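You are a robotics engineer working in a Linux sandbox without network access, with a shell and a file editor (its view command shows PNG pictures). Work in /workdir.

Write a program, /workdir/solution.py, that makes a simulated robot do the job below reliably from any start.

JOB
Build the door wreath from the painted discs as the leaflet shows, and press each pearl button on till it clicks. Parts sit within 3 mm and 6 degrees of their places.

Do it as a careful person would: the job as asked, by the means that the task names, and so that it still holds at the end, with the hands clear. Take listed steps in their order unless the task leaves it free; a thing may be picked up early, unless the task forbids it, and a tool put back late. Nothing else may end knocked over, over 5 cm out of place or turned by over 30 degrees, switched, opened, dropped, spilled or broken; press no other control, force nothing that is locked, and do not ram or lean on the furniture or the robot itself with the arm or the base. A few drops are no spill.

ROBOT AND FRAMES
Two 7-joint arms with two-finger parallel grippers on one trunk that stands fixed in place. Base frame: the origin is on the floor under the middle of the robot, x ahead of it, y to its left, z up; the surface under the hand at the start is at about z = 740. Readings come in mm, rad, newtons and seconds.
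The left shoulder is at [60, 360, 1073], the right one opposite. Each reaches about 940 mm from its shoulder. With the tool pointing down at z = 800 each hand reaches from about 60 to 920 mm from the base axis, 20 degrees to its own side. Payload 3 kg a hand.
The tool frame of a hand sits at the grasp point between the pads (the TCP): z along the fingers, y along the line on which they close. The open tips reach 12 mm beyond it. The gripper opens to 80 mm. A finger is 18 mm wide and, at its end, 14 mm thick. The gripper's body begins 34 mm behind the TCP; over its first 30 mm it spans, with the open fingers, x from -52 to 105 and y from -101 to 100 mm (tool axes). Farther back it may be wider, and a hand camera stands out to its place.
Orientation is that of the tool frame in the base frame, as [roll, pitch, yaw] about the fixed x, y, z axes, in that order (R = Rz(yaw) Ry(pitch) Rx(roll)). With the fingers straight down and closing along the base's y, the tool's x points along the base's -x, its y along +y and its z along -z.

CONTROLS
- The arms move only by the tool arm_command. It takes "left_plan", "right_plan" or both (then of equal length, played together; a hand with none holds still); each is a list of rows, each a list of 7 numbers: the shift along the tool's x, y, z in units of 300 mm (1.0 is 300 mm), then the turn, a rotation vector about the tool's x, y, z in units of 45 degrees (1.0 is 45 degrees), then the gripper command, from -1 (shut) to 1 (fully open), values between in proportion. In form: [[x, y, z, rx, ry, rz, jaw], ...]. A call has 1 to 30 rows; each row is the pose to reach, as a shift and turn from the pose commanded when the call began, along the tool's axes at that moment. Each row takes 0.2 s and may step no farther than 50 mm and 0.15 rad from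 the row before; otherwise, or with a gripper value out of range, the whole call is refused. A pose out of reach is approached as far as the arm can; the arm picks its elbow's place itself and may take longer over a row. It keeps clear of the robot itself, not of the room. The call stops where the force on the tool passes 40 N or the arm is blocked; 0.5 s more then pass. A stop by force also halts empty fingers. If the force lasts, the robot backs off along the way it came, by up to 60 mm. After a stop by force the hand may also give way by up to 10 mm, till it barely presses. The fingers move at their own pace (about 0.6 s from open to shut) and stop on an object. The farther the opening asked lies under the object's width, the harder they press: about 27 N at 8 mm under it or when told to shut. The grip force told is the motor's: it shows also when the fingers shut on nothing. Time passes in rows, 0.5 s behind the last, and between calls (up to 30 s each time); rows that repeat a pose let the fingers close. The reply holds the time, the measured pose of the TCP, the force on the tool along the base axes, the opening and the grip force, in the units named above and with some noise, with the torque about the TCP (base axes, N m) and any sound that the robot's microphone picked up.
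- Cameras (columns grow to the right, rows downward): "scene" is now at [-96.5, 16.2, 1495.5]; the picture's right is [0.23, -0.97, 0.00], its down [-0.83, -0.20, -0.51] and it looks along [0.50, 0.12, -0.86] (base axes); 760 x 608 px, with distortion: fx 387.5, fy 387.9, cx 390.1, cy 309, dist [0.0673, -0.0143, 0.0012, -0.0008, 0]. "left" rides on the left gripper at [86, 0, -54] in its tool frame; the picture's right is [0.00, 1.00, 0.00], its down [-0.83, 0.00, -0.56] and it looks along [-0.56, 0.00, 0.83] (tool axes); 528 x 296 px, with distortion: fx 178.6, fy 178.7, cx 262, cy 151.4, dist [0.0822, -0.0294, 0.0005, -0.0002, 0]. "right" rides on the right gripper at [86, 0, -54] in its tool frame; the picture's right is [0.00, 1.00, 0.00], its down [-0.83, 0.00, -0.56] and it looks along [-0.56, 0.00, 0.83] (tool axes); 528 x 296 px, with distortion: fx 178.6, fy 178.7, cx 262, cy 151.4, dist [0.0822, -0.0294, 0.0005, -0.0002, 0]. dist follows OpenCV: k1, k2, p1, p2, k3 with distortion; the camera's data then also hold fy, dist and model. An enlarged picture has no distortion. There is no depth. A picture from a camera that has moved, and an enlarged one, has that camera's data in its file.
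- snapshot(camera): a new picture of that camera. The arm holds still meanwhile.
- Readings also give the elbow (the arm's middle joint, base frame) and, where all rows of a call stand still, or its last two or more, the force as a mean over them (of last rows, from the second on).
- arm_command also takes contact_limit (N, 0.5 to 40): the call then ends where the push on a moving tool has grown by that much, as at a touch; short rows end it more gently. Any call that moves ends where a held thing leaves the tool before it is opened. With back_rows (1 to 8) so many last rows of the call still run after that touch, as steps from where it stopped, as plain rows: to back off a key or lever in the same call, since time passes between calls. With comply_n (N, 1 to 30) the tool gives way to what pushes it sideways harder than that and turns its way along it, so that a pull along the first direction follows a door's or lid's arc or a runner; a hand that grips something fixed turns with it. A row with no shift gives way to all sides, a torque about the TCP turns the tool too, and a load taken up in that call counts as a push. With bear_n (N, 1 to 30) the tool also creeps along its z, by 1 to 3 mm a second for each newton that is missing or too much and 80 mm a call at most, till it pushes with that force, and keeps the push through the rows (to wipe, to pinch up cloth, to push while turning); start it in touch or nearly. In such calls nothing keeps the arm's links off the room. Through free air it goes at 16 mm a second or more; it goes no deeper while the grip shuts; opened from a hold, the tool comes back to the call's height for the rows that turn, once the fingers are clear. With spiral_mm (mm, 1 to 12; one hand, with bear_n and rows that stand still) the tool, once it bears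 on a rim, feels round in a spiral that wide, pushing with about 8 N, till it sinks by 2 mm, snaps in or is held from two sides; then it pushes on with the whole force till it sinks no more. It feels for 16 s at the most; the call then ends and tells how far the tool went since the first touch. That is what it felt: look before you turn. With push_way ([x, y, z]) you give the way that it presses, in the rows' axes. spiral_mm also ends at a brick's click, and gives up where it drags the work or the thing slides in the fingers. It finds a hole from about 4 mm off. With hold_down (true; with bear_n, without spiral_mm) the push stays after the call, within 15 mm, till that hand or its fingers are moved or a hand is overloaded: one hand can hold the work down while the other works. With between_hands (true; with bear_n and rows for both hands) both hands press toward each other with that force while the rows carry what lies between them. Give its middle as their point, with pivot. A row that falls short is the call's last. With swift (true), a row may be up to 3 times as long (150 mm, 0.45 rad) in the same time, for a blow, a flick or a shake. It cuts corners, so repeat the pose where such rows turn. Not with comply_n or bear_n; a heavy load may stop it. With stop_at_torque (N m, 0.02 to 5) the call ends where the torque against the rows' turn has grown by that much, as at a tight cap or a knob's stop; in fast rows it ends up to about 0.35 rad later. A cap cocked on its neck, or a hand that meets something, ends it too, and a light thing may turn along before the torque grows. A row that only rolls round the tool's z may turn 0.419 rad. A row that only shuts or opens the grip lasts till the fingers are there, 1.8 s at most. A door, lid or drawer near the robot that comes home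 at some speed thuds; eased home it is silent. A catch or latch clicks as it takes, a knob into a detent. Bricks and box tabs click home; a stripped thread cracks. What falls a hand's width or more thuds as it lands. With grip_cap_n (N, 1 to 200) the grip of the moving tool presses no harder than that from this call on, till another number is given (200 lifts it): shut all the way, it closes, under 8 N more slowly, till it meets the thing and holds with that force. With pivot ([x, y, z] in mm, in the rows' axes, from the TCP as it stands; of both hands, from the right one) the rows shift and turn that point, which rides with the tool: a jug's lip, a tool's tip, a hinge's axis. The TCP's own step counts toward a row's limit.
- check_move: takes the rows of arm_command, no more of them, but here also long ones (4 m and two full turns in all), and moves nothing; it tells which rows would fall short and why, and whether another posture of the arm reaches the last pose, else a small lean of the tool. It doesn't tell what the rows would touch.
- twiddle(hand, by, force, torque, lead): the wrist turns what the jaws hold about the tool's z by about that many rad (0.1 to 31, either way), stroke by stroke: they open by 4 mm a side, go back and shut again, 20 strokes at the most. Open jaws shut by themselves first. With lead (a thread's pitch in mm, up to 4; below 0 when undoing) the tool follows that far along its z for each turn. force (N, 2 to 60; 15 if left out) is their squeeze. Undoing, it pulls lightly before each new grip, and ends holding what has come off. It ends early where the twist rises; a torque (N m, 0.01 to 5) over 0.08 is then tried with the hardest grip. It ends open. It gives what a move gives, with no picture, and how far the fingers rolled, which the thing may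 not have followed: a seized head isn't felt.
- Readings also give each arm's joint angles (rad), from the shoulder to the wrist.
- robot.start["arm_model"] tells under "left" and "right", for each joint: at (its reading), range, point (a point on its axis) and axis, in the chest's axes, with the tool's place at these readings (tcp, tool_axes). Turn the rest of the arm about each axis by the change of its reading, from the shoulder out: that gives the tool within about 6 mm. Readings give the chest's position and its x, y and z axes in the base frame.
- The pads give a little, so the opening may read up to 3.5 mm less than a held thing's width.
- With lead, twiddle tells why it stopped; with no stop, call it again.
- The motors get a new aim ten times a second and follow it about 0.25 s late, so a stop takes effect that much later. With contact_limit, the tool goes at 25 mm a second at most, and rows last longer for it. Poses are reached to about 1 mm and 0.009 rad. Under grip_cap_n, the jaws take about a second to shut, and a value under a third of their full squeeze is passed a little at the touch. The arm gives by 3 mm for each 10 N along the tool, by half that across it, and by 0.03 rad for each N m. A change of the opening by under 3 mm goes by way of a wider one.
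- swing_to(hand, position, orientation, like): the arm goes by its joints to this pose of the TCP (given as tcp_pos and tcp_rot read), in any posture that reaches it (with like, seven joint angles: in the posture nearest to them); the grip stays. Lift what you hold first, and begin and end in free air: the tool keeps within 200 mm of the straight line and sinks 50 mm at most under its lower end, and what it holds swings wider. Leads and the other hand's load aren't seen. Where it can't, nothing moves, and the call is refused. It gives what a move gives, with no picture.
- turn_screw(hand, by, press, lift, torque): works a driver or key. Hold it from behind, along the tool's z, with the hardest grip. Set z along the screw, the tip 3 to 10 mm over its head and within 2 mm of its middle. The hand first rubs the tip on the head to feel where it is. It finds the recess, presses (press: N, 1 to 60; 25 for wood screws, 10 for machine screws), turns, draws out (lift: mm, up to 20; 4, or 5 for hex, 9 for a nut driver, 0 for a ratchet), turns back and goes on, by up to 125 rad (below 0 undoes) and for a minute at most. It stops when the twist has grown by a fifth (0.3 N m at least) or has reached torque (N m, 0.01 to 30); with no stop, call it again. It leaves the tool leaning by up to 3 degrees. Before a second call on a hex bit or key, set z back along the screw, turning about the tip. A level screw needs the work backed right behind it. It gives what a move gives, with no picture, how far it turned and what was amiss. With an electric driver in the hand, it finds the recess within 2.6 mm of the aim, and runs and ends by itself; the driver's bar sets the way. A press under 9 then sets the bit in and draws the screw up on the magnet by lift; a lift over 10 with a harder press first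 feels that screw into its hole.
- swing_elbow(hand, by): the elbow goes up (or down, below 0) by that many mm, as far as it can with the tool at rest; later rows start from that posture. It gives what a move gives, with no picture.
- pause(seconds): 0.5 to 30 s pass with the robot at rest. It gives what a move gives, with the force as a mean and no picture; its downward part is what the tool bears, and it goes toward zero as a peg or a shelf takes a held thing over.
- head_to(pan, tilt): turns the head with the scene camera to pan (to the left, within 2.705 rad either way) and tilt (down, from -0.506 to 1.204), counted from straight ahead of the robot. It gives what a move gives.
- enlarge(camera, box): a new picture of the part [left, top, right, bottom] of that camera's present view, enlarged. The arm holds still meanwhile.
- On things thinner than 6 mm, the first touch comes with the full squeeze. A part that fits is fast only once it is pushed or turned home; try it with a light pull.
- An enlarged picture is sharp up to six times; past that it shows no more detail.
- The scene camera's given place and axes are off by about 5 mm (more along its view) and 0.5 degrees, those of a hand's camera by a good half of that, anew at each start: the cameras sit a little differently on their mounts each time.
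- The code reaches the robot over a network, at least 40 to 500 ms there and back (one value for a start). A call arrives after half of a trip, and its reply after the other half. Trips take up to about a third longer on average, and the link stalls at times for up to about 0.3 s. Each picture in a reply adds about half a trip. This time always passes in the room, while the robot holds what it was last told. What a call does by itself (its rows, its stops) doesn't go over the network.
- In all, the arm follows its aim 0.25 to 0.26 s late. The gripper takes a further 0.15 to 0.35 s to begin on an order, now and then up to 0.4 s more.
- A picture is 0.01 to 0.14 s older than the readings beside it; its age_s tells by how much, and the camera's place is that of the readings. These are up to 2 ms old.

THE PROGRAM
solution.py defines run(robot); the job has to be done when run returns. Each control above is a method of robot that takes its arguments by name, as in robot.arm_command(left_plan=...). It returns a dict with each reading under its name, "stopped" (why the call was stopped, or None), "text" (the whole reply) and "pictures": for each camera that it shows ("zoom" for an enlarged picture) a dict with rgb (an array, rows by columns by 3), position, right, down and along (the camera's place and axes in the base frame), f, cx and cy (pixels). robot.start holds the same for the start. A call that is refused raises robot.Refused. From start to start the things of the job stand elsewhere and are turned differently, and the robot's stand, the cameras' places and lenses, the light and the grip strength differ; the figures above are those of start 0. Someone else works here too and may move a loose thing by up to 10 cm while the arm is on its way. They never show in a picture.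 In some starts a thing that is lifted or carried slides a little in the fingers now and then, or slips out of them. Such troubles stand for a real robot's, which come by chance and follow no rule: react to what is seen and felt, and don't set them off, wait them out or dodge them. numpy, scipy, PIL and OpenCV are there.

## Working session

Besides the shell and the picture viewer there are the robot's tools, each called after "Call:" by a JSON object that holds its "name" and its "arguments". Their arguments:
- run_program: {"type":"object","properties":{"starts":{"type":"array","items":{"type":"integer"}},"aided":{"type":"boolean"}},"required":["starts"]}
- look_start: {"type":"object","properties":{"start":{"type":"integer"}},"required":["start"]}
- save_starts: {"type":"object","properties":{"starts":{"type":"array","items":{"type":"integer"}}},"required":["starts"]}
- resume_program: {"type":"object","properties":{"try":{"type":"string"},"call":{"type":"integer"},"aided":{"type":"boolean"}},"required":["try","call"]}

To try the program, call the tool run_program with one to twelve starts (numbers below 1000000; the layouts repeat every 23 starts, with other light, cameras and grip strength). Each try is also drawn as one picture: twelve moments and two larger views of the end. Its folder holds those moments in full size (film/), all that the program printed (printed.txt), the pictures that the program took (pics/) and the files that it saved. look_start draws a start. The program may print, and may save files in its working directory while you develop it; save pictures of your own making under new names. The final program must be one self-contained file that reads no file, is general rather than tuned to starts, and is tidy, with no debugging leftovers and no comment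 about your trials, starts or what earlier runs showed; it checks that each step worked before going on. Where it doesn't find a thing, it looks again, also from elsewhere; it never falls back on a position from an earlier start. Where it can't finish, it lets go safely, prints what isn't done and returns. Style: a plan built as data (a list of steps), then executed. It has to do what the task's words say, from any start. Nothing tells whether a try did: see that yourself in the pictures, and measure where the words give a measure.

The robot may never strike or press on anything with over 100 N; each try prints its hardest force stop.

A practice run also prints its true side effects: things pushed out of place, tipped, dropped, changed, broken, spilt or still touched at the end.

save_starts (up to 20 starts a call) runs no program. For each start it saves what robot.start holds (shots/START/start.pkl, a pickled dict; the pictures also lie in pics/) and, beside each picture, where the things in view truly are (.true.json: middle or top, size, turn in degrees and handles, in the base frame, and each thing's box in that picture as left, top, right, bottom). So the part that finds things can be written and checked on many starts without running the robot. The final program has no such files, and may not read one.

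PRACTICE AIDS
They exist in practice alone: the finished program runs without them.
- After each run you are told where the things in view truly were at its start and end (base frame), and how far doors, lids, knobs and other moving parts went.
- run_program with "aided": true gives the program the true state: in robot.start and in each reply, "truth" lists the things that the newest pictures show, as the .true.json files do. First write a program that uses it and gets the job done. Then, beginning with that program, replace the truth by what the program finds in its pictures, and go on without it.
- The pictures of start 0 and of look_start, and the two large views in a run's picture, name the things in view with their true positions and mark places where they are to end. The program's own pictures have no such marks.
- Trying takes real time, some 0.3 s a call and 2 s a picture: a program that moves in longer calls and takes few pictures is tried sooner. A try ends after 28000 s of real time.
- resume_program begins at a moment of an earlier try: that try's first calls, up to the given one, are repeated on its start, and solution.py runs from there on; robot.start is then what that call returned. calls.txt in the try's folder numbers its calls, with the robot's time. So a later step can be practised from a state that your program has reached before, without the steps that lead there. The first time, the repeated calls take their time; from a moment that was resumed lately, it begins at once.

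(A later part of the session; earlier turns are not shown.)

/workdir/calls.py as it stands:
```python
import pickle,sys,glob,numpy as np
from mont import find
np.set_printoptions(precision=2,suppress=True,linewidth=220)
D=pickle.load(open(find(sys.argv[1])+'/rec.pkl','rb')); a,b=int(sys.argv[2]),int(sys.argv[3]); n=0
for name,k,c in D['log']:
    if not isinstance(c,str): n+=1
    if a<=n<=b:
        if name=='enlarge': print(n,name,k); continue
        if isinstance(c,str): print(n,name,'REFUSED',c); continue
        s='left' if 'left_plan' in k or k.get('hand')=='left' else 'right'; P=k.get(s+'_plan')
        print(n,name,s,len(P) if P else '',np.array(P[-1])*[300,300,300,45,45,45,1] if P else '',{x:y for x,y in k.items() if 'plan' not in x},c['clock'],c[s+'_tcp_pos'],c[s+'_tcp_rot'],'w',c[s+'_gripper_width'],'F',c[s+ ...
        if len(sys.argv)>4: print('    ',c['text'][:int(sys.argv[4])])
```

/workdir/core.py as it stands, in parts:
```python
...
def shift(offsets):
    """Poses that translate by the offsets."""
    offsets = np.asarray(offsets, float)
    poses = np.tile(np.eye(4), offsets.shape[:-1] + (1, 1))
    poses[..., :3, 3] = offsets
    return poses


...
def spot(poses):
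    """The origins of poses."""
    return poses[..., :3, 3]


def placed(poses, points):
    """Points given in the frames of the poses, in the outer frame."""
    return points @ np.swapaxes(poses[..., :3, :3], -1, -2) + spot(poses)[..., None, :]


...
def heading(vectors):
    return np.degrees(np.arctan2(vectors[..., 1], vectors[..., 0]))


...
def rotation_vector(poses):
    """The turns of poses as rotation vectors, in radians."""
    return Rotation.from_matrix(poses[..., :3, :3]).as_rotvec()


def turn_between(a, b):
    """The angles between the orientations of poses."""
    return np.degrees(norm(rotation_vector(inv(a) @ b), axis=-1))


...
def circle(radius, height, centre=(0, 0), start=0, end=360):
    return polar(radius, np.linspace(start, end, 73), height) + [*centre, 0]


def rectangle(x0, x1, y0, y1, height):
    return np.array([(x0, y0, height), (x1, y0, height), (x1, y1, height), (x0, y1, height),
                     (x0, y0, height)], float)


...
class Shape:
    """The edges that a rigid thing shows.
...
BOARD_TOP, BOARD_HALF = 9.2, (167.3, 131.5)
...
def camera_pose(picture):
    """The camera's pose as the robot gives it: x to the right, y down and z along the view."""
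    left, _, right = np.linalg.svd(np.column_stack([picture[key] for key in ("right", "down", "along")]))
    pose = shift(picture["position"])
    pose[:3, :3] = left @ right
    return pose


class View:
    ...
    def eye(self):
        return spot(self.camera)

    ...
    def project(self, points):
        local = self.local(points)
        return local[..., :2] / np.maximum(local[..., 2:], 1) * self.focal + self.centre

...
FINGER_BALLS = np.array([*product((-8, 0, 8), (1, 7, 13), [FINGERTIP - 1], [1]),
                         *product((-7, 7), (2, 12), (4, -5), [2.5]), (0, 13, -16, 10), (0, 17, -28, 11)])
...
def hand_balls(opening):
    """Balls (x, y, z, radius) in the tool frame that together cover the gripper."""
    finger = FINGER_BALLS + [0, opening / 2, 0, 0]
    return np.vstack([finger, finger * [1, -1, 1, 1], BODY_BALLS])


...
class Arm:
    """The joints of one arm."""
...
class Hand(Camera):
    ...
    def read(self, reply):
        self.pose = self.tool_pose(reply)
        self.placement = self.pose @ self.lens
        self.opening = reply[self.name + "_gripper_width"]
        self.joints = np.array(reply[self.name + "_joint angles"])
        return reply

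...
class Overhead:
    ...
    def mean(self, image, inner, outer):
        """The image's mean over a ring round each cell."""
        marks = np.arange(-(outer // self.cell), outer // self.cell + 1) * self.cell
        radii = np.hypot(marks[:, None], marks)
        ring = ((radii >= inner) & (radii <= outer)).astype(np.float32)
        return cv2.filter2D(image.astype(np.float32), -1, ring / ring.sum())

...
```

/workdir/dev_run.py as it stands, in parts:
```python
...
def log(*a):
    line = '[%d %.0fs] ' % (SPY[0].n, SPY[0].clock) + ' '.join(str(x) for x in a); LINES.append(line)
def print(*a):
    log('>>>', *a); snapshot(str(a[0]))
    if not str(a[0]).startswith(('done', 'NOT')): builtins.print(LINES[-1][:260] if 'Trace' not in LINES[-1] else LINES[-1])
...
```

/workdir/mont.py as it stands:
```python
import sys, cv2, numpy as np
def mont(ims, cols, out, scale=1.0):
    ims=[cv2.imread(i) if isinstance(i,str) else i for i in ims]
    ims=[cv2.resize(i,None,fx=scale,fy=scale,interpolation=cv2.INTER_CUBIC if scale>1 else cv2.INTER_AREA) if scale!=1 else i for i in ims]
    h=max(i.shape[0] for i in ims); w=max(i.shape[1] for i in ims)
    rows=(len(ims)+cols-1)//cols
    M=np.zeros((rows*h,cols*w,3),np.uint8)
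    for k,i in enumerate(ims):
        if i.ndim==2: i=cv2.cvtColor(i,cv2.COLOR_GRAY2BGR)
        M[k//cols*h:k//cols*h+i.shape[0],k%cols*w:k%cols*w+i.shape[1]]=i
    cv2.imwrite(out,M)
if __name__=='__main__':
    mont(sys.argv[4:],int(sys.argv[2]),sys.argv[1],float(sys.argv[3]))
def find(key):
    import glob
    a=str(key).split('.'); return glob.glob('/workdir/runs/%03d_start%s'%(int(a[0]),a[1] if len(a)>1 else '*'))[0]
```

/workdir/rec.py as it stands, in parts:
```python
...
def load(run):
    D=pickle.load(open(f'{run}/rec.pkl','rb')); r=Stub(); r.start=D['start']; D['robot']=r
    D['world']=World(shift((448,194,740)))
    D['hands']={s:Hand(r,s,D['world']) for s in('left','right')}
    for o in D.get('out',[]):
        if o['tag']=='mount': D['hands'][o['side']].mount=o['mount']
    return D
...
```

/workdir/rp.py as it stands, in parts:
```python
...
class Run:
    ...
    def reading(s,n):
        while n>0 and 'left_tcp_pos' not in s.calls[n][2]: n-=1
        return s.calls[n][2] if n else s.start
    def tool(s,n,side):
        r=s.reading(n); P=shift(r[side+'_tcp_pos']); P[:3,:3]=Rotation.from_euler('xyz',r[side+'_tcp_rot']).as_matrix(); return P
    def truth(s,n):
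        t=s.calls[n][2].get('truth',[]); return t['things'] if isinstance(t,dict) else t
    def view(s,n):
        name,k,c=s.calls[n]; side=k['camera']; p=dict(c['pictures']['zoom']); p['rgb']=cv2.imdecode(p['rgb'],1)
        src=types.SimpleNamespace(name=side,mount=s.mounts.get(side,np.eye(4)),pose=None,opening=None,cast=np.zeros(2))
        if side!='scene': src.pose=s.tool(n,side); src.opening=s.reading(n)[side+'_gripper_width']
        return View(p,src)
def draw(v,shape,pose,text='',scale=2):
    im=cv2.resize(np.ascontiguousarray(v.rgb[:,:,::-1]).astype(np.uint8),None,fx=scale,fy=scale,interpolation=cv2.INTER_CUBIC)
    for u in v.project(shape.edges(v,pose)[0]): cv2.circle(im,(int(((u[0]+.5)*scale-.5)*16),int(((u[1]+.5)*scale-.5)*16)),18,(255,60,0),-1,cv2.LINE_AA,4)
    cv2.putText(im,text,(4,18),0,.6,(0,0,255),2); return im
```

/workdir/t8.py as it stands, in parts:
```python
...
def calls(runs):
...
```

View /workdir/v/a.png

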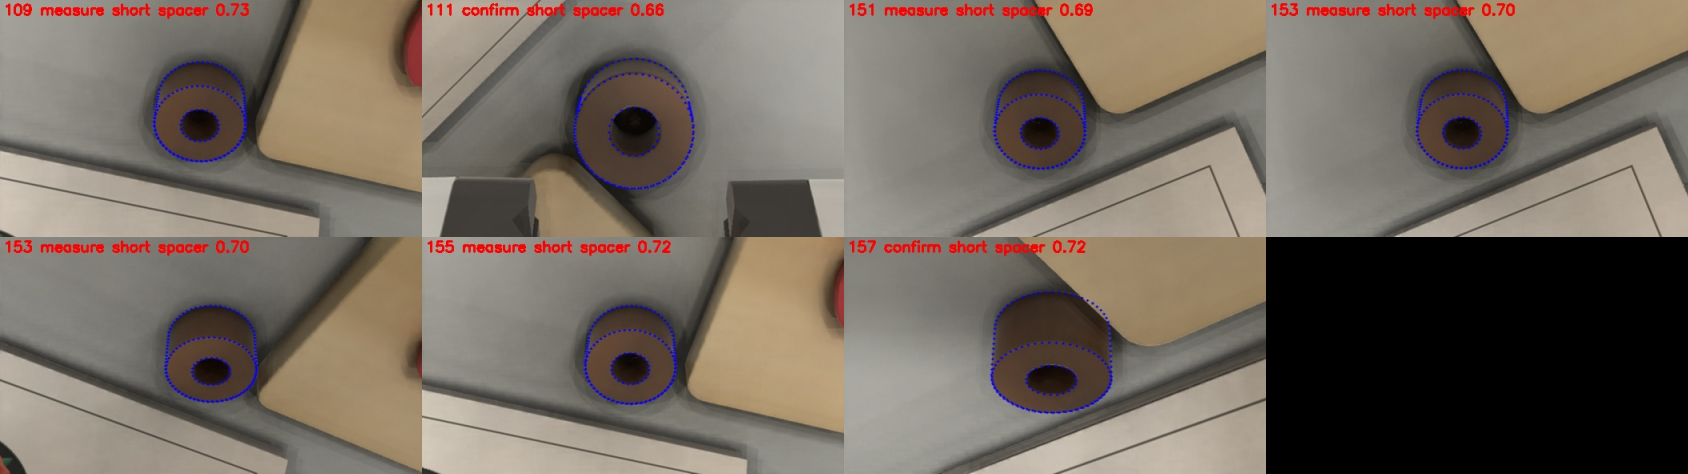

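```bash
cd /workdir; python3 calls.py 12.4 108 114 600; python3 calls.py 12.4 156 160 600; python3 - <<'E'
from rp import *
R=Run('12.4')
w=R.worlds[1]
print(w['boards'][0], w['ring'], w['table'], w['leaflet'])
for t in R.truth(109): print(t)
E
```

```text
108 arm_command left 13 [-368.28 -189.87  107.54    2.56   -9.76  -29.85    1.  ] {} 169.4 [725.1, 465.3, 807.0] [3.141, 0.003, -2.878] w 80.1 F [-0.3, -0.4, -1.0] J [-0.401, 0.759, 0.272, 1.695, -0.284, 0.726, 0.278] E [323.2, 447.8, 1249.3] 
     clock: 169.4
left_tcp_pos: [725.1, 465.3, 807.0]
left_tcp_rot: [3.141, 0.003, -2.878]
left_wrist_force: [-0.3, -0.4, -1.0]
left_mean force: [0.6, -0.25, -0.34]
left_torque: [-0.04, 0.01, 0.02]
left_gripper_width: 80.1
left_gripper_force: 0.0
left_joint angles: [-0.401, 0.759, 0.272, 1.695, -0.284, 0.726, 0.278]
left_elbow: [323.2, 447.8, 1249.3]
right_tcp_pos: [391.2, -489.3, 1092.9]
right_tcp_rot: [3.138, 0.0, -3.138]
right_wrist_force: [0.4, -0.3, -0.4]
right_mean force: [-0.64, -0.2, -0.19]
right_torque: [0.0, -0.01, -0.02]
right_gripper_width: 80.0
right_gripper_force: 0.0
right_joint angl
109 enlarge {'camera': 'left', 'box': [196, 111, 326, 184]}
110 arm_command left 23 [  10.59   -0.41    4.32   29.16   16.93 -117.1    -0.38] {} 176.8 [714.3, 461.7, 803.7] [-3.138, -0.487, -0.789] w 24.8 F [0.0, 0.1, 0.8] J [-0.483, 0.702, 0.325, 1.908, 0.616, 0.367, 1.536] E [306.6, 459.4, 1263.7] 
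     clock: 176.8
left_tcp_pos: [714.3, 461.7, 803.7]
left_tcp_rot: [-3.138, -0.487, -0.789]
left_wrist_force: [0.0, 0.1, 0.8]
left_mean force: [0.47, 0.07, -0.42]
left_torque: [0.01, 0.01, -0.02]
left_gripper_width: 24.8
left_gripper_force: 0.1
left_joint angles: [-0.483, 0.702, 0.325, 1.908, 0.616, 0.367, 1.536]
left_elbow: [306.6, 459.4, 1263.7]
right_tcp_pos: [391.1, -489.5, 1092.8]
right_tcp_rot: [3.138, 0.0, -3.138]
right_wrist_force: [0.5, 0.0, -0.4]
right_mean force: [0.1, 0.18, 0.18]
right_torque: [0.0, 0.02, 0.02]
right_gripper_width: 80.0
right_gripper_force: 0.1
right_joint angles: [0.2
111 enlarge {'camera': 'left', 'box': [217, 159, 308, 211]}
112 arm_command left 3 [-13.13   0.11  23.66  -0.03   0.02  -0.05  -0.38] {} 179.2 [714.3, 461.9, 776.2] [-3.138, -0.487, -0.789] w 24.8 F [0.0, 0.6, -0.5] J [-0.485, 0.768, 0.33, 1.88, 0.627, 0.332, 1.504] E [316.8, 464.3, 1246.5] 
     clock: 179.2
left_tcp_pos: [714.3, 461.9, 776.2]
left_tcp_rot: [-3.138, -0.487, -0.789]
left_wrist_force: [0.0, 0.6, -0.5]
left_mean force: [0.12, -0.07, -0.21]
left_torque: [0.02, 0.0, 0.0]
left_gripper_width: 24.8
left_gripper_force: 0.1
left_joint angles: [-0.485, 0.768, 0.33, 1.88, 0.627, 0.332, 1.504]
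left_elbow: [316.8, 464.3, 1246.5]
right_tcp_pos: [391.1, -489.4, 1092.8]
right_tcp_rot: [3.138, 0.002, -3.138]
right_wrist_force: [-0.3, 1.0, 1.1]
right_mean force: [0.05, 0.19, 0.23]
right_torque: [0.03, -0.02, -0.01]
right_gripper_width: 80.0
right_gripper_force: 0.1
right_joint angles: [
113 arm_command left 6 [-8.4   0.06 15.84 -0.03  0.02 -0.05 -0.38] {'contact_limit': 6} 181.5 [715.0, 462.1, 761.9] [-3.138, -0.487, -0.789] w 24.8 F [0.8, 0.7, 0.6] J [-0.485, 0.805, 0.332, 1.862, 0.632, 0.316, 1.489] E [320.1, 466.5, 1236.2] stopped in row 6 (left hand): the force on the tool changed by as much as was asked; the commanded pose now lies on the row's line, as far along as the tool got
     clock: 181.5
left_tcp_pos: [715.0, 462.1, 761.9]
left_tcp_rot: [-3.138, -0.487, -0.789]
left_wrist_force: [0.8, 0.7, 0.6]
left_torque: [0.03, 0.02, -0.02]
left_gripper_width: 24.8
left_gripper_force: 0.0
left_joint angles: [-0.485, 0.805, 0.332, 1.862, 0.632, 0.316, 1.489]
left_elbow: [320.1, 466.5, 1236.2]
right_tcp_pos: [391.0, -489.5, 1092.8]
right_tcp_rot: [3.138, 0.002, -3.138]
right_wrist_force: [0.1, 0.4, -0.3]
right_torque: [-0.02, -0.01, -0.01]
right_gripper_width: 80.0
right_gripper_force: 0.0
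right_joint angles: [0.234, -0.726, -0.529, 2.59, -0.36, 1.225, -0.054]
right_elbow: [-82.0
114 arm_command left 23 [ -64.88  209.44 -409.99  -32.78  -13.37  131.57   -0.38] {} 187.2 [388.3, 489.4, 1093.7] [-3.134, 0.002, -3.14] w 24.8 F [0.1, 0.3, 0.2] J [-0.565, -0.641, 0.168, 2.608, 0.115, 1.171, -0.476] E [-39.1, 280.6, 1373.6] 
     clock: 187.2
left_tcp_pos: [388.3, 489.4, 1093.7]
left_tcp_rot: [-3.134, 0.002, -3.14]
left_wrist_force: [0.1, 0.3, 0.2]
left_mean force: [-0.65, 0.01, -0.04]
left_torque: [0.0, -0.02, 0.04]
left_gripper_width: 24.8
left_gripper_force: 0.1
left_joint angles: [-0.565, -0.641, 0.168, 2.608, 0.115, 1.171, -0.476]
left_elbow: [-39.1, 280.6, 1373.6]
right_tcp_pos: [390.9, -489.5, 1092.8]
right_tcp_rot: [3.138, 0.002, -3.138]
right_wrist_force: [0.1, 0.3, -0.6]
right_mean force: [0.12, 0.01, 0.01]
right_torque: [-0.01, -0.03, 0.0]
right_gripper_width: 80.0
right_gripper_force: 0.0
right_joint angles
156 arm_command left 12 [  8.02   0.38   4.31   9.62 -19.43  52.15  -0.38] {} 249.6 [716.1, 460.4, 803.6] [-3.138, 0.368, 2.49] w 24.8 F [-0.8, 0.6, -0.7] J [-0.682, 0.761, 0.508, 1.927, -0.112, 0.314, -0.885] E [294.1, 498.0, 1251.3] 
     clock: 249.6
left_tcp_pos: [716.1, 460.4, 803.6]
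left_tcp_rot: [-3.138, 0.368, 2.49]
left_wrist_force: [-0.8, 0.6, -0.7]
left_mean force: [0.16, 0.25, -0.51]
left_torque: [-0.01, 0.01, -0.02]
left_gripper_width: 24.8
left_gripper_force: 0.1
left_joint angles: [-0.682, 0.761, 0.508, 1.927, -0.112, 0.314, -0.885]
left_elbow: [294.1, 498.0, 1251.3]
right_tcp_pos: [391.0, -489.6, 1092.8]
right_tcp_rot: [3.138, 0.002, -3.14]
right_wrist_force: [-0.4, 0.3, 1.3]
right_mean force: [-0.21, 0.03, -0.05]
right_torque: [0.0, 0.02, 0.02]
right_gripper_width: 80.0
right_gripper_force: 0.0
right_joint angles
157 enlarge {'camera': 'left', 'box': [209, 110, 316, 170]}
158 arm_command left 3 [ 9.91 -0.1  25.1  -0.04  0.02  0.04 -0.38] {} 251.9 [715.5, 461.8, 777.0] [-3.138, 0.368, 2.49] w 24.8 F [0.1, -0.4, -0.6] J [-0.665, 0.817, 0.482, 1.908, -0.124, 0.278, -0.89] E [304.8, 498.4, 1235.5] 
     clock: 251.9
left_tcp_pos: [715.5, 461.8, 777.0]
left_tcp_rot: [-3.138, 0.368, 2.49]
left_wrist_force: [0.1, -0.4, -0.6]
left_mean force: [0.11, 0.54, -0.52]
left_torque: [-0.01, -0.04, 0.05]
left_gripper_width: 24.8
left_gripper_force: 0.0
left_joint angles: [-0.665, 0.817, 0.482, 1.908, -0.124, 0.278, -0.89]
left_elbow: [304.8, 498.4, 1235.5]
right_tcp_pos: [391.0, -489.5, 1092.8]
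right_tcp_rot: [3.138, 0.002, -3.138]
right_wrist_force: [0.0, -0.1, -0.3]
right_mean force: [-0.08, -0.2, 0.18]
right_torque: [0.01, -0.02, 0.01]
right_gripper_width: 80.0
right_gripper_force: 0.0
right_joint angl
159 arm_command left 7 [ 6.24 -0.23 16.98 -0.04  0.02  0.04 -0.38] {'contact_limit': 6} 254.4 [715.5, 460.6, 763.6] [3.14, 0.368, 2.49] w 24.8 F [-0.2, -0.5, 0.7] J [-0.648, 0.846, 0.464, 1.895, -0.133, 0.255, -0.888] E [307.3, 503.3, 1224.4] stopped in row 7 (left hand): the force on the tool changed by as much as was asked; the commanded pose now lies on the row's line, as far along as the tool got
     clock: 254.4
left_tcp_pos: [715.5, 460.6, 763.6]
left_tcp_rot: [3.14, 0.368, 2.49]
left_wrist_force: [-0.2, -0.5, 0.7]
left_torque: [-0.03, 0.0, -0.03]
left_gripper_width: 24.8
left_gripper_force: 0.0
left_joint angles: [-0.648, 0.846, 0.464, 1.895, -0.133, 0.255, -0.888]
left_elbow: [307.3, 503.3, 1224.4]
right_tcp_pos: [391.0, -489.6, 1092.8]
right_tcp_rot: [3.138, 0.0, -3.138]
right_wrist_force: [-0.7, -1.0, 0.3]
right_torque: [0.01, -0.01, -0.02]
right_gripper_width: 80.0
right_gripper_force: 0.1
right_joint angles: [0.232, -0.726, -0.527, 2.59, -0.36, 1.225, -0.054]
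right_elbow: [-79.0, -
160 arm_command left 14 [ 139.6  -173.3  -407.35   -6.78   20.36  -36.89   -0.38] {} 258.3 [389.9, 492.1, 1096.2] [3.142, -0.004, -3.142] w 24.8 F [-0.2, -0.9, 0.7] J [-0.941, -0.709, 0.485, 2.583, 0.326, 1.227, -0.674] E [4.4, 216.7, 1361.6] 
     clock: 258.3
left_tcp_pos: [389.9, 492.1, 1096.2]
left_tcp_rot: [3.142, -0.004, -3.142]
left_wrist_force: [-0.2, -0.9, 0.7]
left_mean force: [-0.89, 0.04, 0.58]
left_torque: [0.02, -0.02, 0.01]
left_gripper_width: 24.8
left_gripper_force: 0.0
left_joint angles: [-0.941, -0.709, 0.485, 2.583, 0.326, 1.227, -0.674]
left_elbow: [4.4, 216.7, 1361.6]
right_tcp_pos: [391.0, -489.5, 1092.8]
right_tcp_rot: [3.138, 0.002, -3.138]
right_wrist_force: [0.1, -0.2, -0.5]
right_mean force: [-0.12, -0.16, 0.16]
right_torque: [0.01, -0.05, 0.02]
right_gripper_width: 80.0
right_gripper_force: 0.1
right_joint an
[[  1.    -0.    -0.   556.31]
 [  0.     1.    -0.   608.34]
 [  0.     0.     1.   739.98]
 [  0.     0.     0.     1.  ]] [[  1.    -0.    -0.   547.75]
 [  0.     1.    -0.   295.58]
 [  0.     0.     1.   740.  ]
 [  0.     0.     0.     1.  ]] [[  1.    -0.    -0.   546.27]
 [  0.     1.     0.   286.24]
 [  0.    -0.     1.   740.  ]
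 [  0.     0.     0.     1.  ]] [[  1.    -0.01  -0.   741.47]
 [  0.01   1.     0.   290.89]
 [  0.    -0.     1.   740.01]
 [  0.     0.     0.     1.  ]]
{'name': 'wreath ring', 'centre': [548.0, 290.0, 772.0], 'size': [259.0, 304.0, 64.0], 'yaw': -90.0, 'tilt': 0, 'foot_top_z': [740.0, 803.0]}
{'name': 'short spacer', 'centre': [608.0, 779.0, 746.0], 'size': [22.0, 22.0, 12.0], 'yaw': -122.0, 'tilt': 0, 'foot_top_z': [740.0, 752.0]}
{'name': 'violet flower disc', 'centre': [418.0, 749.0, 754.0], 'size': [120.0, 120.0, 14.0], 'yaw': 38.0, 'tilt': 7, 'foot_top_z': [737.0, 772.0]}
{'name': 'tall spacer', 'centre': [556.0, -231.0, 754.0], 'size': [22.0, 22.0, 28.0], 'yaw': 68.0, 'tilt': 0, 'foot_top_z': [740.0, 768.0]}
{'name': 'yellow flower disc', 'centre': [453.0, -90.0, 756.0], 'size': [120.0, 120.0, 14.0], 'yaw': -40.0, 'tilt': 0, 'foot_top_z': [749.0, 763.0]}
{'name': 'short spacer', 'centre': [435.0, 560.0, 755.0], 'size': [22.0, 22.0, 12.0], 'yaw': 18.0, 'tilt': 0, 'foot_top_z': [749.0, 761.0]}
{'name': 'pink flower disc', 'centre': [556.0, 540.0, 756.0], 'size': [120.0, 120.0, 14.0], 'yaw': 10.0, 'tilt': 0, 'foot_top_z': [749.0, 763.0]}
{'name': 'tall spacer', 'centre': [694.0, -69.0, 763.0], 'size': [22.0, 22.0, 28.0], 'yaw': 89.0, 'tilt': 0, 'foot_top_z': [749.0, 777.0]}
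{'name': 'blue flower disc', 'centre': [556.0, 40.0, 756.0], 'size': [120.0, 120.0, 14.0], 'yaw': 60.0, 'tilt': 0, 'foot_top_z': [749.0, 763.0]}
{'name': 'short spacer', 'centre': [716.0, 459.0, 746.0], 'size': [22.0, 22.0, 12.0], 'yaw': 170.0, 'tilt': 0, 'foot_top_z': [740.0, 752.0]}
{'name': 'red flower disc', 'centre': [659.0, 670.0, 756.0], 'size': [120.0, 120.0, 14.0], 'yaw': 110.0, 'tilt': 0, 'foot_top_z': [749.0, 763.0]}
{'name': 'tall spacer', 'centre': [390.0, 128.0, 754.0], 'size': [22.0, 22.0, 28.0], 'yaw': 84.0, 'tilt': 0, 'foot_top_z': [740.0, 768.0]}
{'name': 'white flower disc', 'centre': [713.0, -197.0, 752.0], 'size': [120.0, 120.0, 14.0], 'yaw': 0.0, 'tilt': 5, 'foot_top_z': [740.0, 765.0]}
{'name': 'wooden bow', 'centre': [666.0, 540.0, 758.0], 'size': [88.0, 52.0, 18.0], 'yaw': -90.0, 'tilt': 0, 'foot_top_z': [749.0, 767.0]}
{'name': 'wooden butterfly', 'centre': [726.0, 24.0, 757.0], 'size': [73.0, 50.0, 18.0], 'yaw': 155.0, 'tilt': 16, 'foot_top_z': [736.0, 778.0]}
{'name': 'pearl button', 'centre': [421.0, 445.0, 748.0], 'size': [18.0, 18.0, 16.0], 'yaw': 79.0, 'tilt': 0, 'foot_top_z': [740.0, 756.0]}
```

```bash
cd /workdir; python3 - <<'E'
from rp import *
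R=Run('12.4')
w=R.worlds[1]
ims=[]
B=Shape(2, upper=[rectangle(-BOARD_HALF[0], BOARD_HALF[0], -BOARD_HALF[1], BOARD_HALF[1],BOARD_TOP)])
for n,tn in ((109,113),(151,159),(111,113),(157,159)):
    v=R.view(n); im=draw(v,B,w['boards'][0],str(n))
    T=R.tool(tn,'left'); b=hand_balls(24.8)[:9]; b2=hand_balls(24.8)[len(FINGER_BALLS):len(FINGER_BALLS)+9]
    for p in placed(T,np.vstack([b,b2])[:,:3]):
        u=v.project(p[None])[0]; cv2.circle(im,(int(u[0]*2),int(u[1]*2)),4,(0,0,255) if p[2]<750.5 else (0,255,0),-1)
    ims.append(im)
mont(ims,2,'v/a.png',0.8)
for f in R.fits:
    if f[0]=='fixture': print(f[2],spot(f[4]),heading(f[4][:3,0]).round(1),round(f[5],2))
E
```

```text
[7] [556.24 276.88 740.  ] -0.0 0.87
[10] [556.23 276.89 740.  ] -0.0 0.88
[10] [750.84 282.13 740.02] 0.5 0.64
[12] [565.04 596.22 739.96] 0.1 0.65
[14] [564.72 -33.57 740.04] -0.2 0.72
[65] [546.27 286.24 740.  ] 0.1 0.77
[65] [741.47 290.89 740.01] 0.4 0.56
[67] [556.31 608.34 739.98] 0.2 0.55
[69] [555.29 -24.61 740.02] 0.1 0.78
[115] [546.25 286.21 740.  ] 0.1 0.84
[115] [741.42 292.03 740.  ] 0.8 0.58
[117] [554.91 608.61 740.01] 0.3 0.71
[119] [555.29 -24.61 739.99] 0.1 0.79
[161] [546.18 286.15 740.  ] 0.1 0.72
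[161] [741.23 291.04 739.99] 0.3 0.56
[163] [571.68 491.08 740.03] -0.1 0.21
[166] [546.27 286.16 740.  ] 0.1 0.71
[166] [741.46 290.93 739.97] 0.4 0.56
[168] [571.79 491.27 740.05] -0.1 0.21
[171] [546.23 286.13 740.  ] 0.1 0.71
[171] [741.36 290.98 739.96] 0.4 0.56
[173] [571.67 491.17 740.07] -0.1 0.21
[176] [546.24 286.11 740.  ] 0.1 0.72
[176] [741.21 291.35 739.95] 0.2 0.56
[178] [571.67 492.22 740.1 ] -0.1 0.2
[181] [546.25 286.1  740.  ] 0.1 0.71
[181] [741.45 290.99 739.94] 0.4 0.56
[183] [571.84 491.49 740.12] -0.2 0.21
```

View /workdir/v/a.png

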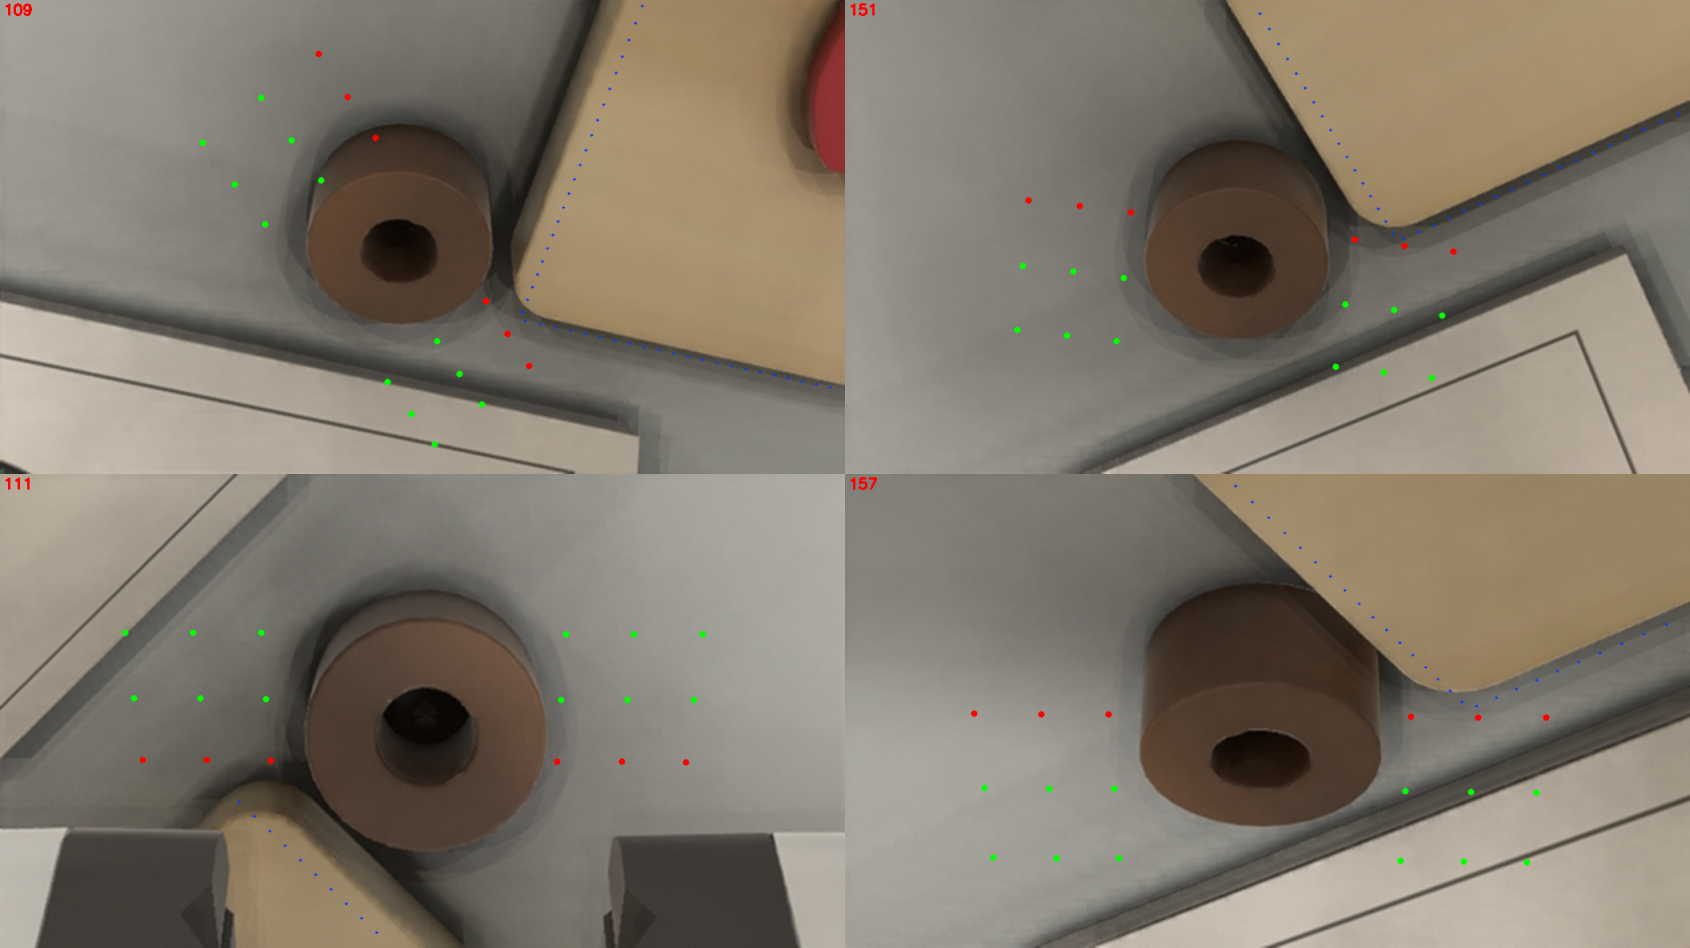

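```bash
cd /workdir; cat > /tmp/s.py <<'E'
import sys; sys.path.insert(0,'/workdir')
from rp import *
out=[]
for st in (0,5,7):
    R=Run('12.%d'%st)
    lens={s:inv(R.tool(0,s))@camera_pose(R.start['pictures'][s]) for s in ('left','right')}
    aim=None
    for n in range(2,len(R.calls)-2):
        name,k,c=R.calls[n]
        if name!='arm_command' or c['stopped']: continue
        s='left' if 'left_plan' in k else 'right'; P=np.array(k[s+'_plan'])
        seq=[R.tool(n,s)]; m=n+1; ts=[]
        while m<len(R.calls) and R.calls[m][0]=='enlarge' and R.calls[m][1]['camera']==s:
            p=R.calls[m][2]['pictures']['zoom']; seq.append(camera_pose(p)@inv(lens[s])); ts.append(R.calls[m][2].get('clock')); m+=1
        if len(seq)>2 and len(P)>3:
            v=(P[-3,:3]-P[-4,:3])*300
            out.append((st,n,norm(v),[round(norm(spot(b)-spot(a)),2) for a,b in zip(seq,seq[1:])],[round(float(turn_between(a,b)),2) for a,b in zip(seq,seq[1:])],c['clock'],ts, R.calls[n+1][2]['pictures']['zoom'].get('age_s')))
for o in out[::4][:25]: print(o)
print(R.calls[n if False else out[-1][1]+1][2]['text'][:600])
E
python3 /tmp/s.py | sed 's/np.float64//g'
```

```text
(0, 87, (41.75750065574937), [(0.68), (0.19)], [0.05, 0.02], 106.0, [None, None], 0.026)
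(0, 137, (11.676790829899806), [(1.21), (0.01)], [0.05, 0.01], 187.7, [None, None], 0.031)
(0, 183, (8.750000000000016), [(0.53), (0.1)], [0.02, 0.01], 257.5, [None, None], 0.041)
(0, 223, (8.750000000000009), [(0.99), (0.01)], [0.1, 0.01], 321.6, [None, None], 0.024)
(0, 268, (8.749999999999952), [(1.1), (0.09)], [0.09, 0.01], 403.7, [None, None], 0.045)
(0, 329, (8.750000000000014), [(0.71), (0.0)], [0.09, 0.0], 525.8, [None, None], 0.042)
(0, 369, (8.749999999999934), [(0.6), (0.1)], [0.12, 0.01], 589.6, [None, None], 0.044)
(0, 495, (15.931305865023337), [(2.23), (0.02)], [0.07, 0.01], 769.5, [None, None], 0.035)
(0, 545, (12.507111154363882), [(0.54), (0.1)], [0.08, 0.01], 841.6, [None, None], 0.033)
(0, 652, (13.498469587434009), [(1.4), (0.1)], [0.06, 0.01], 992.0, [None, None], 0.038)
(0, 697, (28.161630772604646), [(0.59), (0.11)], [0.08, 0.01], 1063.5, [None, None], 0.044)
(0, 740, (23.0395119425371), [(0.71), (0.15), (0.01)], [0.07, 0.01, 0.0], 1127.1, [None, None, None], 0.032)
(0, 787, (8.750000000000055), [(0.28), (0.14)], [0.05, 0.01], 1203.6, [None, None], 0.029)
(5, 168, (8.74999999999993), [(1.05), (0.01)], [0.09, 0.0], 194.8, [None, None], 0.02)
(5, 218, (8.750000000000052), [(0.75), (0.01)], [0.13, 0.01], 274.6, [None, None], 0.029)
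(5, 269, (24.45040293041553), [(0.67), (0.1)], [0.05, 0.0], 346.9, [None, None], 0.02)
(5, 352, (9.91163868156024), [(0.96), (0.0)], [0.06, 0.0], 472.3, [None, None], 0.016)
(5, 442, (17.473549675886495), [(1.45), (0.09)], [0.06, 0.02], 625.1, [None, None], 0.02)
(5, 483, (29.303690424224055), [(0.34), (0.1)], [0.06, 0.01], 692.8, [None, None], 0.041)
(5, 527, (12.462290748831583), [(0.6), (0.01)], [0.08, 0.01], 753.5, [None, None], 0.028)
(5, 575, (29.365011936221556), [(0.72), (0.23)], [0.07, 0.01], 827.8, [None, None], 0.018)
(5, 629, (7.691406091881798), [(0.9), (0.04)], [0.07, 0.02], 919.4, [None, None], 0.024)
(5, 701, (8.749999999999998), [(1.4), (0.01)], [0.14, 0.01], 1038.0, [None, None], 0.027)
(7, 114, (29.139779307546295), [(1.44), (0.08)], [0.21, 0.01], 145.5, [None, None], 0.038)
(7, 158, (29.89904777569708), [(1.7), (0.01)], [0.12, 0.01], 220.8, [None, None], 0.05)
3.24 times; it has an f, cx and cy of its own
```

```bash
cd /workdir; cat > /tmp/s.py <<'E'
import sys; sys.path.insert(0,'/workdir')
from rp import *
for st in (0,5):
    R=Run('12.%d'%st)
    lens={s:inv(R.tool(0,s))@camera_pose(R.start['pictures'][s]) for s in ('left','right')}
    k_=0
    for n in range(2,len(R.calls)-3):
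        name,k,c=R.calls[n]
        if name!='arm_command' or c['stopped']: continue
        s='left' if 'left_plan' in k else 'right'; P=np.array(k[s+'_plan'])
        n2,k2,c2=R.calls[n+1]
        if n2=='arm_command' and s+'_plan' not in k2 and k_<5:
            k_+=1; print(st,n,s,'later reading - end reading',spot(R.tool(n+1,s))-spot(R.tool(n,s)),'last step',(inv(shift(P[-4,:3]*300))@shift(P[-3,:3]*300))[:3,3] if len(P)>3 else '', len(P), round(c['clock']-R.reading(n-1)['clock'],1))
    k_=0
    for n in range(2,len(R.calls)-3):
        name,k,c=R.calls[n]
        if name!='arm_command' or c['stopped']: continue
        s='left' if 'left_plan' in k else 'right'; P=np.array(k[s+'_plan'])
        n2,k2,c2=R.calls[n+1]
        if n2=='enlarge' and k2['camera']==s and k_<14 and n>100:
            k_+=1; T=camera_pose(c2['pictures']['zoom'])@inv(lens[s])
            print(st,n,s,len(P),'picture - reading',spot(T)-spot(R.tool(n,s)),'in tool',spot(inv(R.tool(n,s))@T), 'last step', (P[-3,:3]-P[-4,:3])*300 if len(P)>3 else P[-1,:3]*300)
E
python3 /tmp/s.py | sed 's/np.float64//g'
```

```text
0 8 left later reading - end reading [-0.3 -0.4  0.2] last step [12.46 32.49 -0.03] 6 2.4
0 34 left later reading - end reading [0.1 0.1 0. ] last step [ -0.91  -5.23 -17.09] 18 4.6
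0 92 right later reading - end reading [0.  0.1 0. ] last step [  0.96 -38.67 -14.03] 10 3.0
0 124 left later reading - end reading [-0.1  0.2  0. ] last step [  3.5  -10.55  -6.06] 29 8.1
0 151 right later reading - end reading [0.  0.3 0.3] last step [ 34.12 -18.9  -20.05] 13 3.3
0 102 left 13 picture - reading [0.38 0.29 0.31] in tool [-0.22  0.44 -0.28] last step [-0.02 -0.03 31.6 ]
0 112 left 21 picture - reading [ 0.72 -0.92  0.13] in tool [ 0.44  1.07 -0.19] last step [ 1.64 -0.23 17.08]
0 121 left 6 picture - reading [ 0.72 -0.85  0.04] in tool [ 0.47  1.   -0.1 ] last step [-1.11 -0.01 -8.68]
0 125 right 25 picture - reading [0.85 0.98 0.25] in tool [-1.19 -0.56  0.16] last step [-0.01  0.   18.85]
0 127 right 7 picture - reading [1.   0.72 0.2 ] in tool [-1.14 -0.5   0.08] last step [ 8.58 -0.   23.6 ]
0 137 right 10 picture - reading [0.93 0.74 0.18] in tool [-1.11 -0.45  0.1 ] last step [ 2.76  0.04 11.34]
0 145 right 6 picture - reading [0.79 0.7  0.04] in tool [-0.98 -0.36  0.19] last step [-2.06  0.01 -8.5 ]
0 155 left 10 picture - reading [-0.32 -0.92  0.31] in tool [ 0.85  0.32 -0.47] last step [ 1.33 -1.39 26.47]
0 157 left 6 picture - reading [-0.49 -0.62  0.24] in tool [ 0.62  0.49 -0.24] last step [ 6.3   0.01 35.44]
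0 167 left 6 picture - reading [ 0.3   0.24 -0.1 ] in tool [-0.13  0.36  0.1 ] last step [ 0.   -0.02 13.41]
0 175 left 5 picture - reading [0.48 0.19 0.2 ] in tool [-0.31  0.41 -0.21] last step [ 0.04 -0.02 14.1 ]
0 183 left 6 picture - reading [ 0.46  0.25 -0.07] in tool [-0.27  0.46  0.07] last step [-0.08  0.01 -8.75]
0 186 left 15 picture - reading [ 0.49 -0.15  0.03] in tool [-0.37  0.35 -0.04] last step [ 0.13  0.   16.74]
0 188 left 6 picture - reading [0.58 0.08 0.21] in tool [-0.29  0.51 -0.21] last step [ 0.02  0.05 25.11]
5 8 left later reading - end reading [ 0.1 -0.5  0. ] last step [12.54 33.56  0.34] 6 2.3
5 60 left later reading - end reading [0.3 1.1 0. ] last step [  0.76  17.08 -30.79] 12 3.2
5 377 right later reading - end reading [ 0.  -0.3 -0.1] last step [ 15.1   16.42 -17.28] 17 8.6
5 402 left later reading - end reading [ 0.1 -0.1 -0.1] last step [  2.86 -14.26  -9.31] 19 4.4
5 453 right later reading - end reading [0.  0.3 0.2] last step [ 27.5   19.07 -12.97] 20 7.7
5 129 left 9 picture - reading [-0.22 -0.28  0.09] in tool [ 0.28 -0.21 -0.09] last step [ 0.02  0.02 17.79]
5 131 left 5 picture - reading [-0.16 -0.34  0.18] in tool [ 0.2  -0.32 -0.18] last step [ 0.01 -0.01 26.85]
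5 138 left 10 picture - reading [-0.17 -0.5   0.18] in tool [ 0.34 -0.41 -0.18] last step [ 0.   -0.02 12.08]
5 147 left 6 picture - reading [ 0.19 -0.37  0.05] in tool [-0.05 -0.41 -0.05] last step [ 0.03  0.01 -8.75]
5 150 left 14 picture - reading [-0.46  0.2  -0.16] in tool [0.48 0.13 0.15] last step [-0.05 -0.03 17.79]
5 152 left 6 picture - reading [-0.26 -0.14  0.21] in tool [ 0.26 -0.15 -0.21] last step [ 0.02  0.04 26.85]
5 159 left 17 picture - reading [0.51 1.06 0.22] in tool [ 1.04  0.55 -0.22] last step [ 0.   -0.01 13.92]
5 168 left 6 picture - reading [ 0.45  0.94 -0.07] in tool [0.92 0.49 0.07] last step [ 0.04 -0.03 -8.75]
5 171 left 14 picture - reading [-0.05  0.66 -0.13] in tool [0.64 0.14 0.13] last step [-0.13  0.1  26.93]
5 173 left 6 picture - reading [-0.04  0.64  0.39] in tool [ 0.58  0.28 -0.39] last step [-0.03 -0.06 36.  ]
5 183 left 6 picture - reading [ 1.43  0.31 -0.24] in tool [ 1.36 -0.55  0.24] last step [-0.08 -0.03 18.9 ]
5 192 left 6 picture - reading [ 1.14  0.18 -0.02] in tool [ 1.09 -0.38  0.04] last step [ 0.17  0.   -8.75]
5 195 left 17 picture - reading [ 0.7   0.92 -0.31] in tool [1.13 0.25 0.31] last step [-0.35 -0.01 18.3 ]
5 197 left 16 picture - reading [-0.52  0.42 -0.05] in tool [0.65 0.16 0.05] last step [ 0.01 -0.02 17.35]
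```

```bash
cd /workdir; cat > /tmp/s.py <<'E'
import sys; sys.path.insert(0,'/workdir')
from rp import *
for st in (0,1,5,7):
    R=Run('12.%d'%st)
    for s in ('left','right'):
        A=[];b=[];rot=[];Ts=[];Cs=[]
        for n in range(2,len(R.calls)-3):
            name,k,c=R.calls[n]
            if name!='arm_command' or c['stopped'] or s+'_plan' not in k: continue
            n2,k2,c2=R.calls[n+1]
            if n2=='enlarge' and k2['camera']==s:
                C=camera_pose(c2['pictures']['zoom']); T=R.tool(n,s)
                A.append(np.c_[T[:3,:3],np.eye(3)]); b.append(spot(C)-spot(T)); Ts.append(T); Cs.append(C)
        A=np.array(A); b=np.array(b); Ts=np.array(Ts); Cs=np.array(Cs)
        x0=np.linalg.lstsq(A[:,:,:3].reshape(-1,3),b.ravel(),rcond=None)[0]; r0=b-A[:,:,:3]@x0
        x=np.linalg.lstsq(A.reshape(-1,6),b.ravel(),rcond=None)[0]; r=b-A@x
        L=inv(Ts)@Cs; rv=np.degrees(rotation_vector(inv(L[0])@L))
        print(st,s,len(b),'tool only rms',r0.std(0),'| with base offset',x,'rms',r.std(0),'rot std',rv.std(0))
E
python3 /tmp/s.py | sed 's/np.float64//g'
```

```text
0 left 60 tool only rms [0.2  0.19 0.21] | with base offset [ 86.23  -0.01 -53.92   0.31  -0.45   0.11] rms [0.17 0.16 0.21] rot std [0.04 0.04 0.04]
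0 right 56 tool only rms [0.37 0.32 0.17] | with base offset [ 86.14   0.01 -54.32  -0.45   0.75  -0.27] rms [0.14 0.2  0.17] rot std [0.04 0.04 0.04]
1 left 55 tool only rms [0.24 0.22 0.15] | with base offset [ 86.24  -0.02 -53.8   -0.53   0.41   0.18] rms [0.16 0.15 0.15] rot std [0.04 0.05 0.04]
1 right 54 tool only rms [0.35 0.38 0.2 ] | with base offset [ 86.2    0.04 -54.01   0.72  -0.86  -0.06] rms [0.17 0.16 0.2 ] rot std [0.05 0.04 0.04]
5 left 86 tool only rms [0.19 0.21 0.17] | with base offset [ 85.76   0.01 -53.53   0.47   0.11  -0.18] rms [0.18 0.15 0.17] rot std [0.05 0.04 0.04]
5 right 34 tool only rms [0.26 0.33 0.17] | with base offset [ 86.27   0.03 -54.2   -0.79  -0.05  -0.15] rms [0.17 0.2  0.15] rot std [0.04 0.04 0.04]
7 left 96 tool only rms [0.26 0.22 0.18] | with base offset [ 86.21   0.   -54.17  -0.01  -0.75  -0.19] rms [0.2  0.17 0.17] rot std [0.07 0.06 0.06]
7 right 24 tool only rms [0.52 0.34 0.18] | with base offset [ 86.23   0.   -54.17   0.28   1.16  -0.29] rms [0.17 0.13 0.17] rot std [0.05 0.05 0.05]
```

```bash
cd /workdir; python3 - <<'E'
import re, numpy as np, pickle, glob
np.set_printoptions(precision=2,suppress=True)
for st in (0,1,5,7):
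    L=open(f'runs/012_start{st}/log.txt').read()
    for s in ('left','right'):
        e=np.array([m.split() for m in re.findall(r'measure [a-z ]+ %s \d .*? fit 0\.[6-9]\d TRUE .*? err \[(.*?)\]'%s,L)],float)
        e=e[np.abs(e).max(1)<2.5]
        print(st,s,len(e),e.mean(0),e.std(0))
from core import *
for k in range(12):
    S=pickle.load(open(f'shots/{k}/start.pkl','rb')); o=[]
    for s in ('left','right'):
        P=shift(S[s+'_tcp_pos']); P[:3,:3]=Rotation.from_euler('xyz',S[s+'_tcp_rot']).as_matrix()
        L=inv(P)@camera_pose(S['pictures'][s]); o+= [spot(L), np.degrees(rotation_vector(L))]
    print(k,*o)
print(S['pictures']['left'].keys(), S['pictures']['left']['position'], S['pictures']['left']['along'])
a=Arm(S,'left'); b=Arm(S,'right'); print(a.axes[6]@a.tool[:3,2], b.axes[6]@b.tool[:3,2], a.ranges[6], b.ranges[6])
E
```

```text
0 left 10 [ 0.11 -0.28  0.1 ] [0.38 0.32 0.1 ]
0 right 11 [-0.61  1.    0.35] [0.29 0.33 0.27]
1 left 10 [-0.39  0.75  0.24] [0.29 0.32 0.34]
1 right 11 [ 0.25 -0.85  0.29] [0.99 0.36 0.4 ]
5 left 14 [0.49 0.26 0.18] [0.78 0.33 0.17]
5 right 6 [-0.42  0.37  0.23] [0.38 0.32 0.25]
7 left 20 [-0.18 -0.51  0.25] [0.45 0.67 0.51]
7 right 4 [0.18 1.33 0.4 ] [0.39 0.33 0.21]
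0 [ 85.9   -0.54 -53.9 ] [-26.79 -26.78  87.08] [ 86.8    1.04 -54.  ] [-26.83 -26.73  87.04]
1 [ 86.8    0.43 -54.1 ] [-26.84 -26.74  87.12] [ 85.3   -0.92 -53.9 ] [-26.79 -26.78  87.05]
2 [ 86.3   -0.88 -54.  ] [-26.83 -26.87  86.94] [ 85.8   1.1 -54.1] [-26.76 -26.93  86.92]
3 [ 86.1   -0.44 -54.  ] [-26.77 -26.89  87.  ] [ 85.8    0.73 -54.1 ] [-26.8  -26.86  87.01]
4 [ 86.1    0.07 -54.1 ] [-26.71 -26.83  87.16] [ 86.5   -0.79 -54.1 ] [-26.75 -26.77  87.18]
5 [ 85.     0.17 -53.3 ] [-26.84 -26.82  86.97] [ 87.1   -0.11 -53.7 ] [-26.85 -26.83  86.96]
6 [ 86.9    0.18 -54.1 ] [-26.81 -26.78  87.06] [ 85.3   -0.36 -53.9 ] [-26.86 -26.73  87.07]
7 [ 86.2   -0.79 -53.7 ] [-26.76 -26.71  87.09] [ 85.8    0.88 -54.  ] [-26.72 -26.74  87.01]
8 [ 86.5   -0.37 -54.2 ] [-26.88 -26.83  87.11] [ 85.5    0.67 -53.9 ] [-26.87 -26.85  87.02]
9 [ 85.7    0.37 -54.1 ] [-26.86 -26.8   87.14] [ 86.9   -0.42 -53.7 ] [-26.85 -26.82  87.06]
10 [ 86.4   -0.68 -54.1 ] [-26.98 -26.77  87.12] [ 85.4    0.44 -54.1 ] [-26.98 -26.79  87.04]
11 [ 86.8   -0.62 -54.  ] [-26.66 -26.81  86.96] [ 85.2    1.07 -53.9 ] [-26.66 -26.84  86.98]
dict_keys(['position', 'right', 'down', 'along', 'f', 'cx', 'cy', 'fy', 'dist', 'model', 'age_s', 'rgb']) [ 439.4  107.7 1069.9] [ 0.56 -0.   -0.83]
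-0.9999999989999999 1.0000000089999999 [-3.65  2.08] [-3.65  2.08]
```

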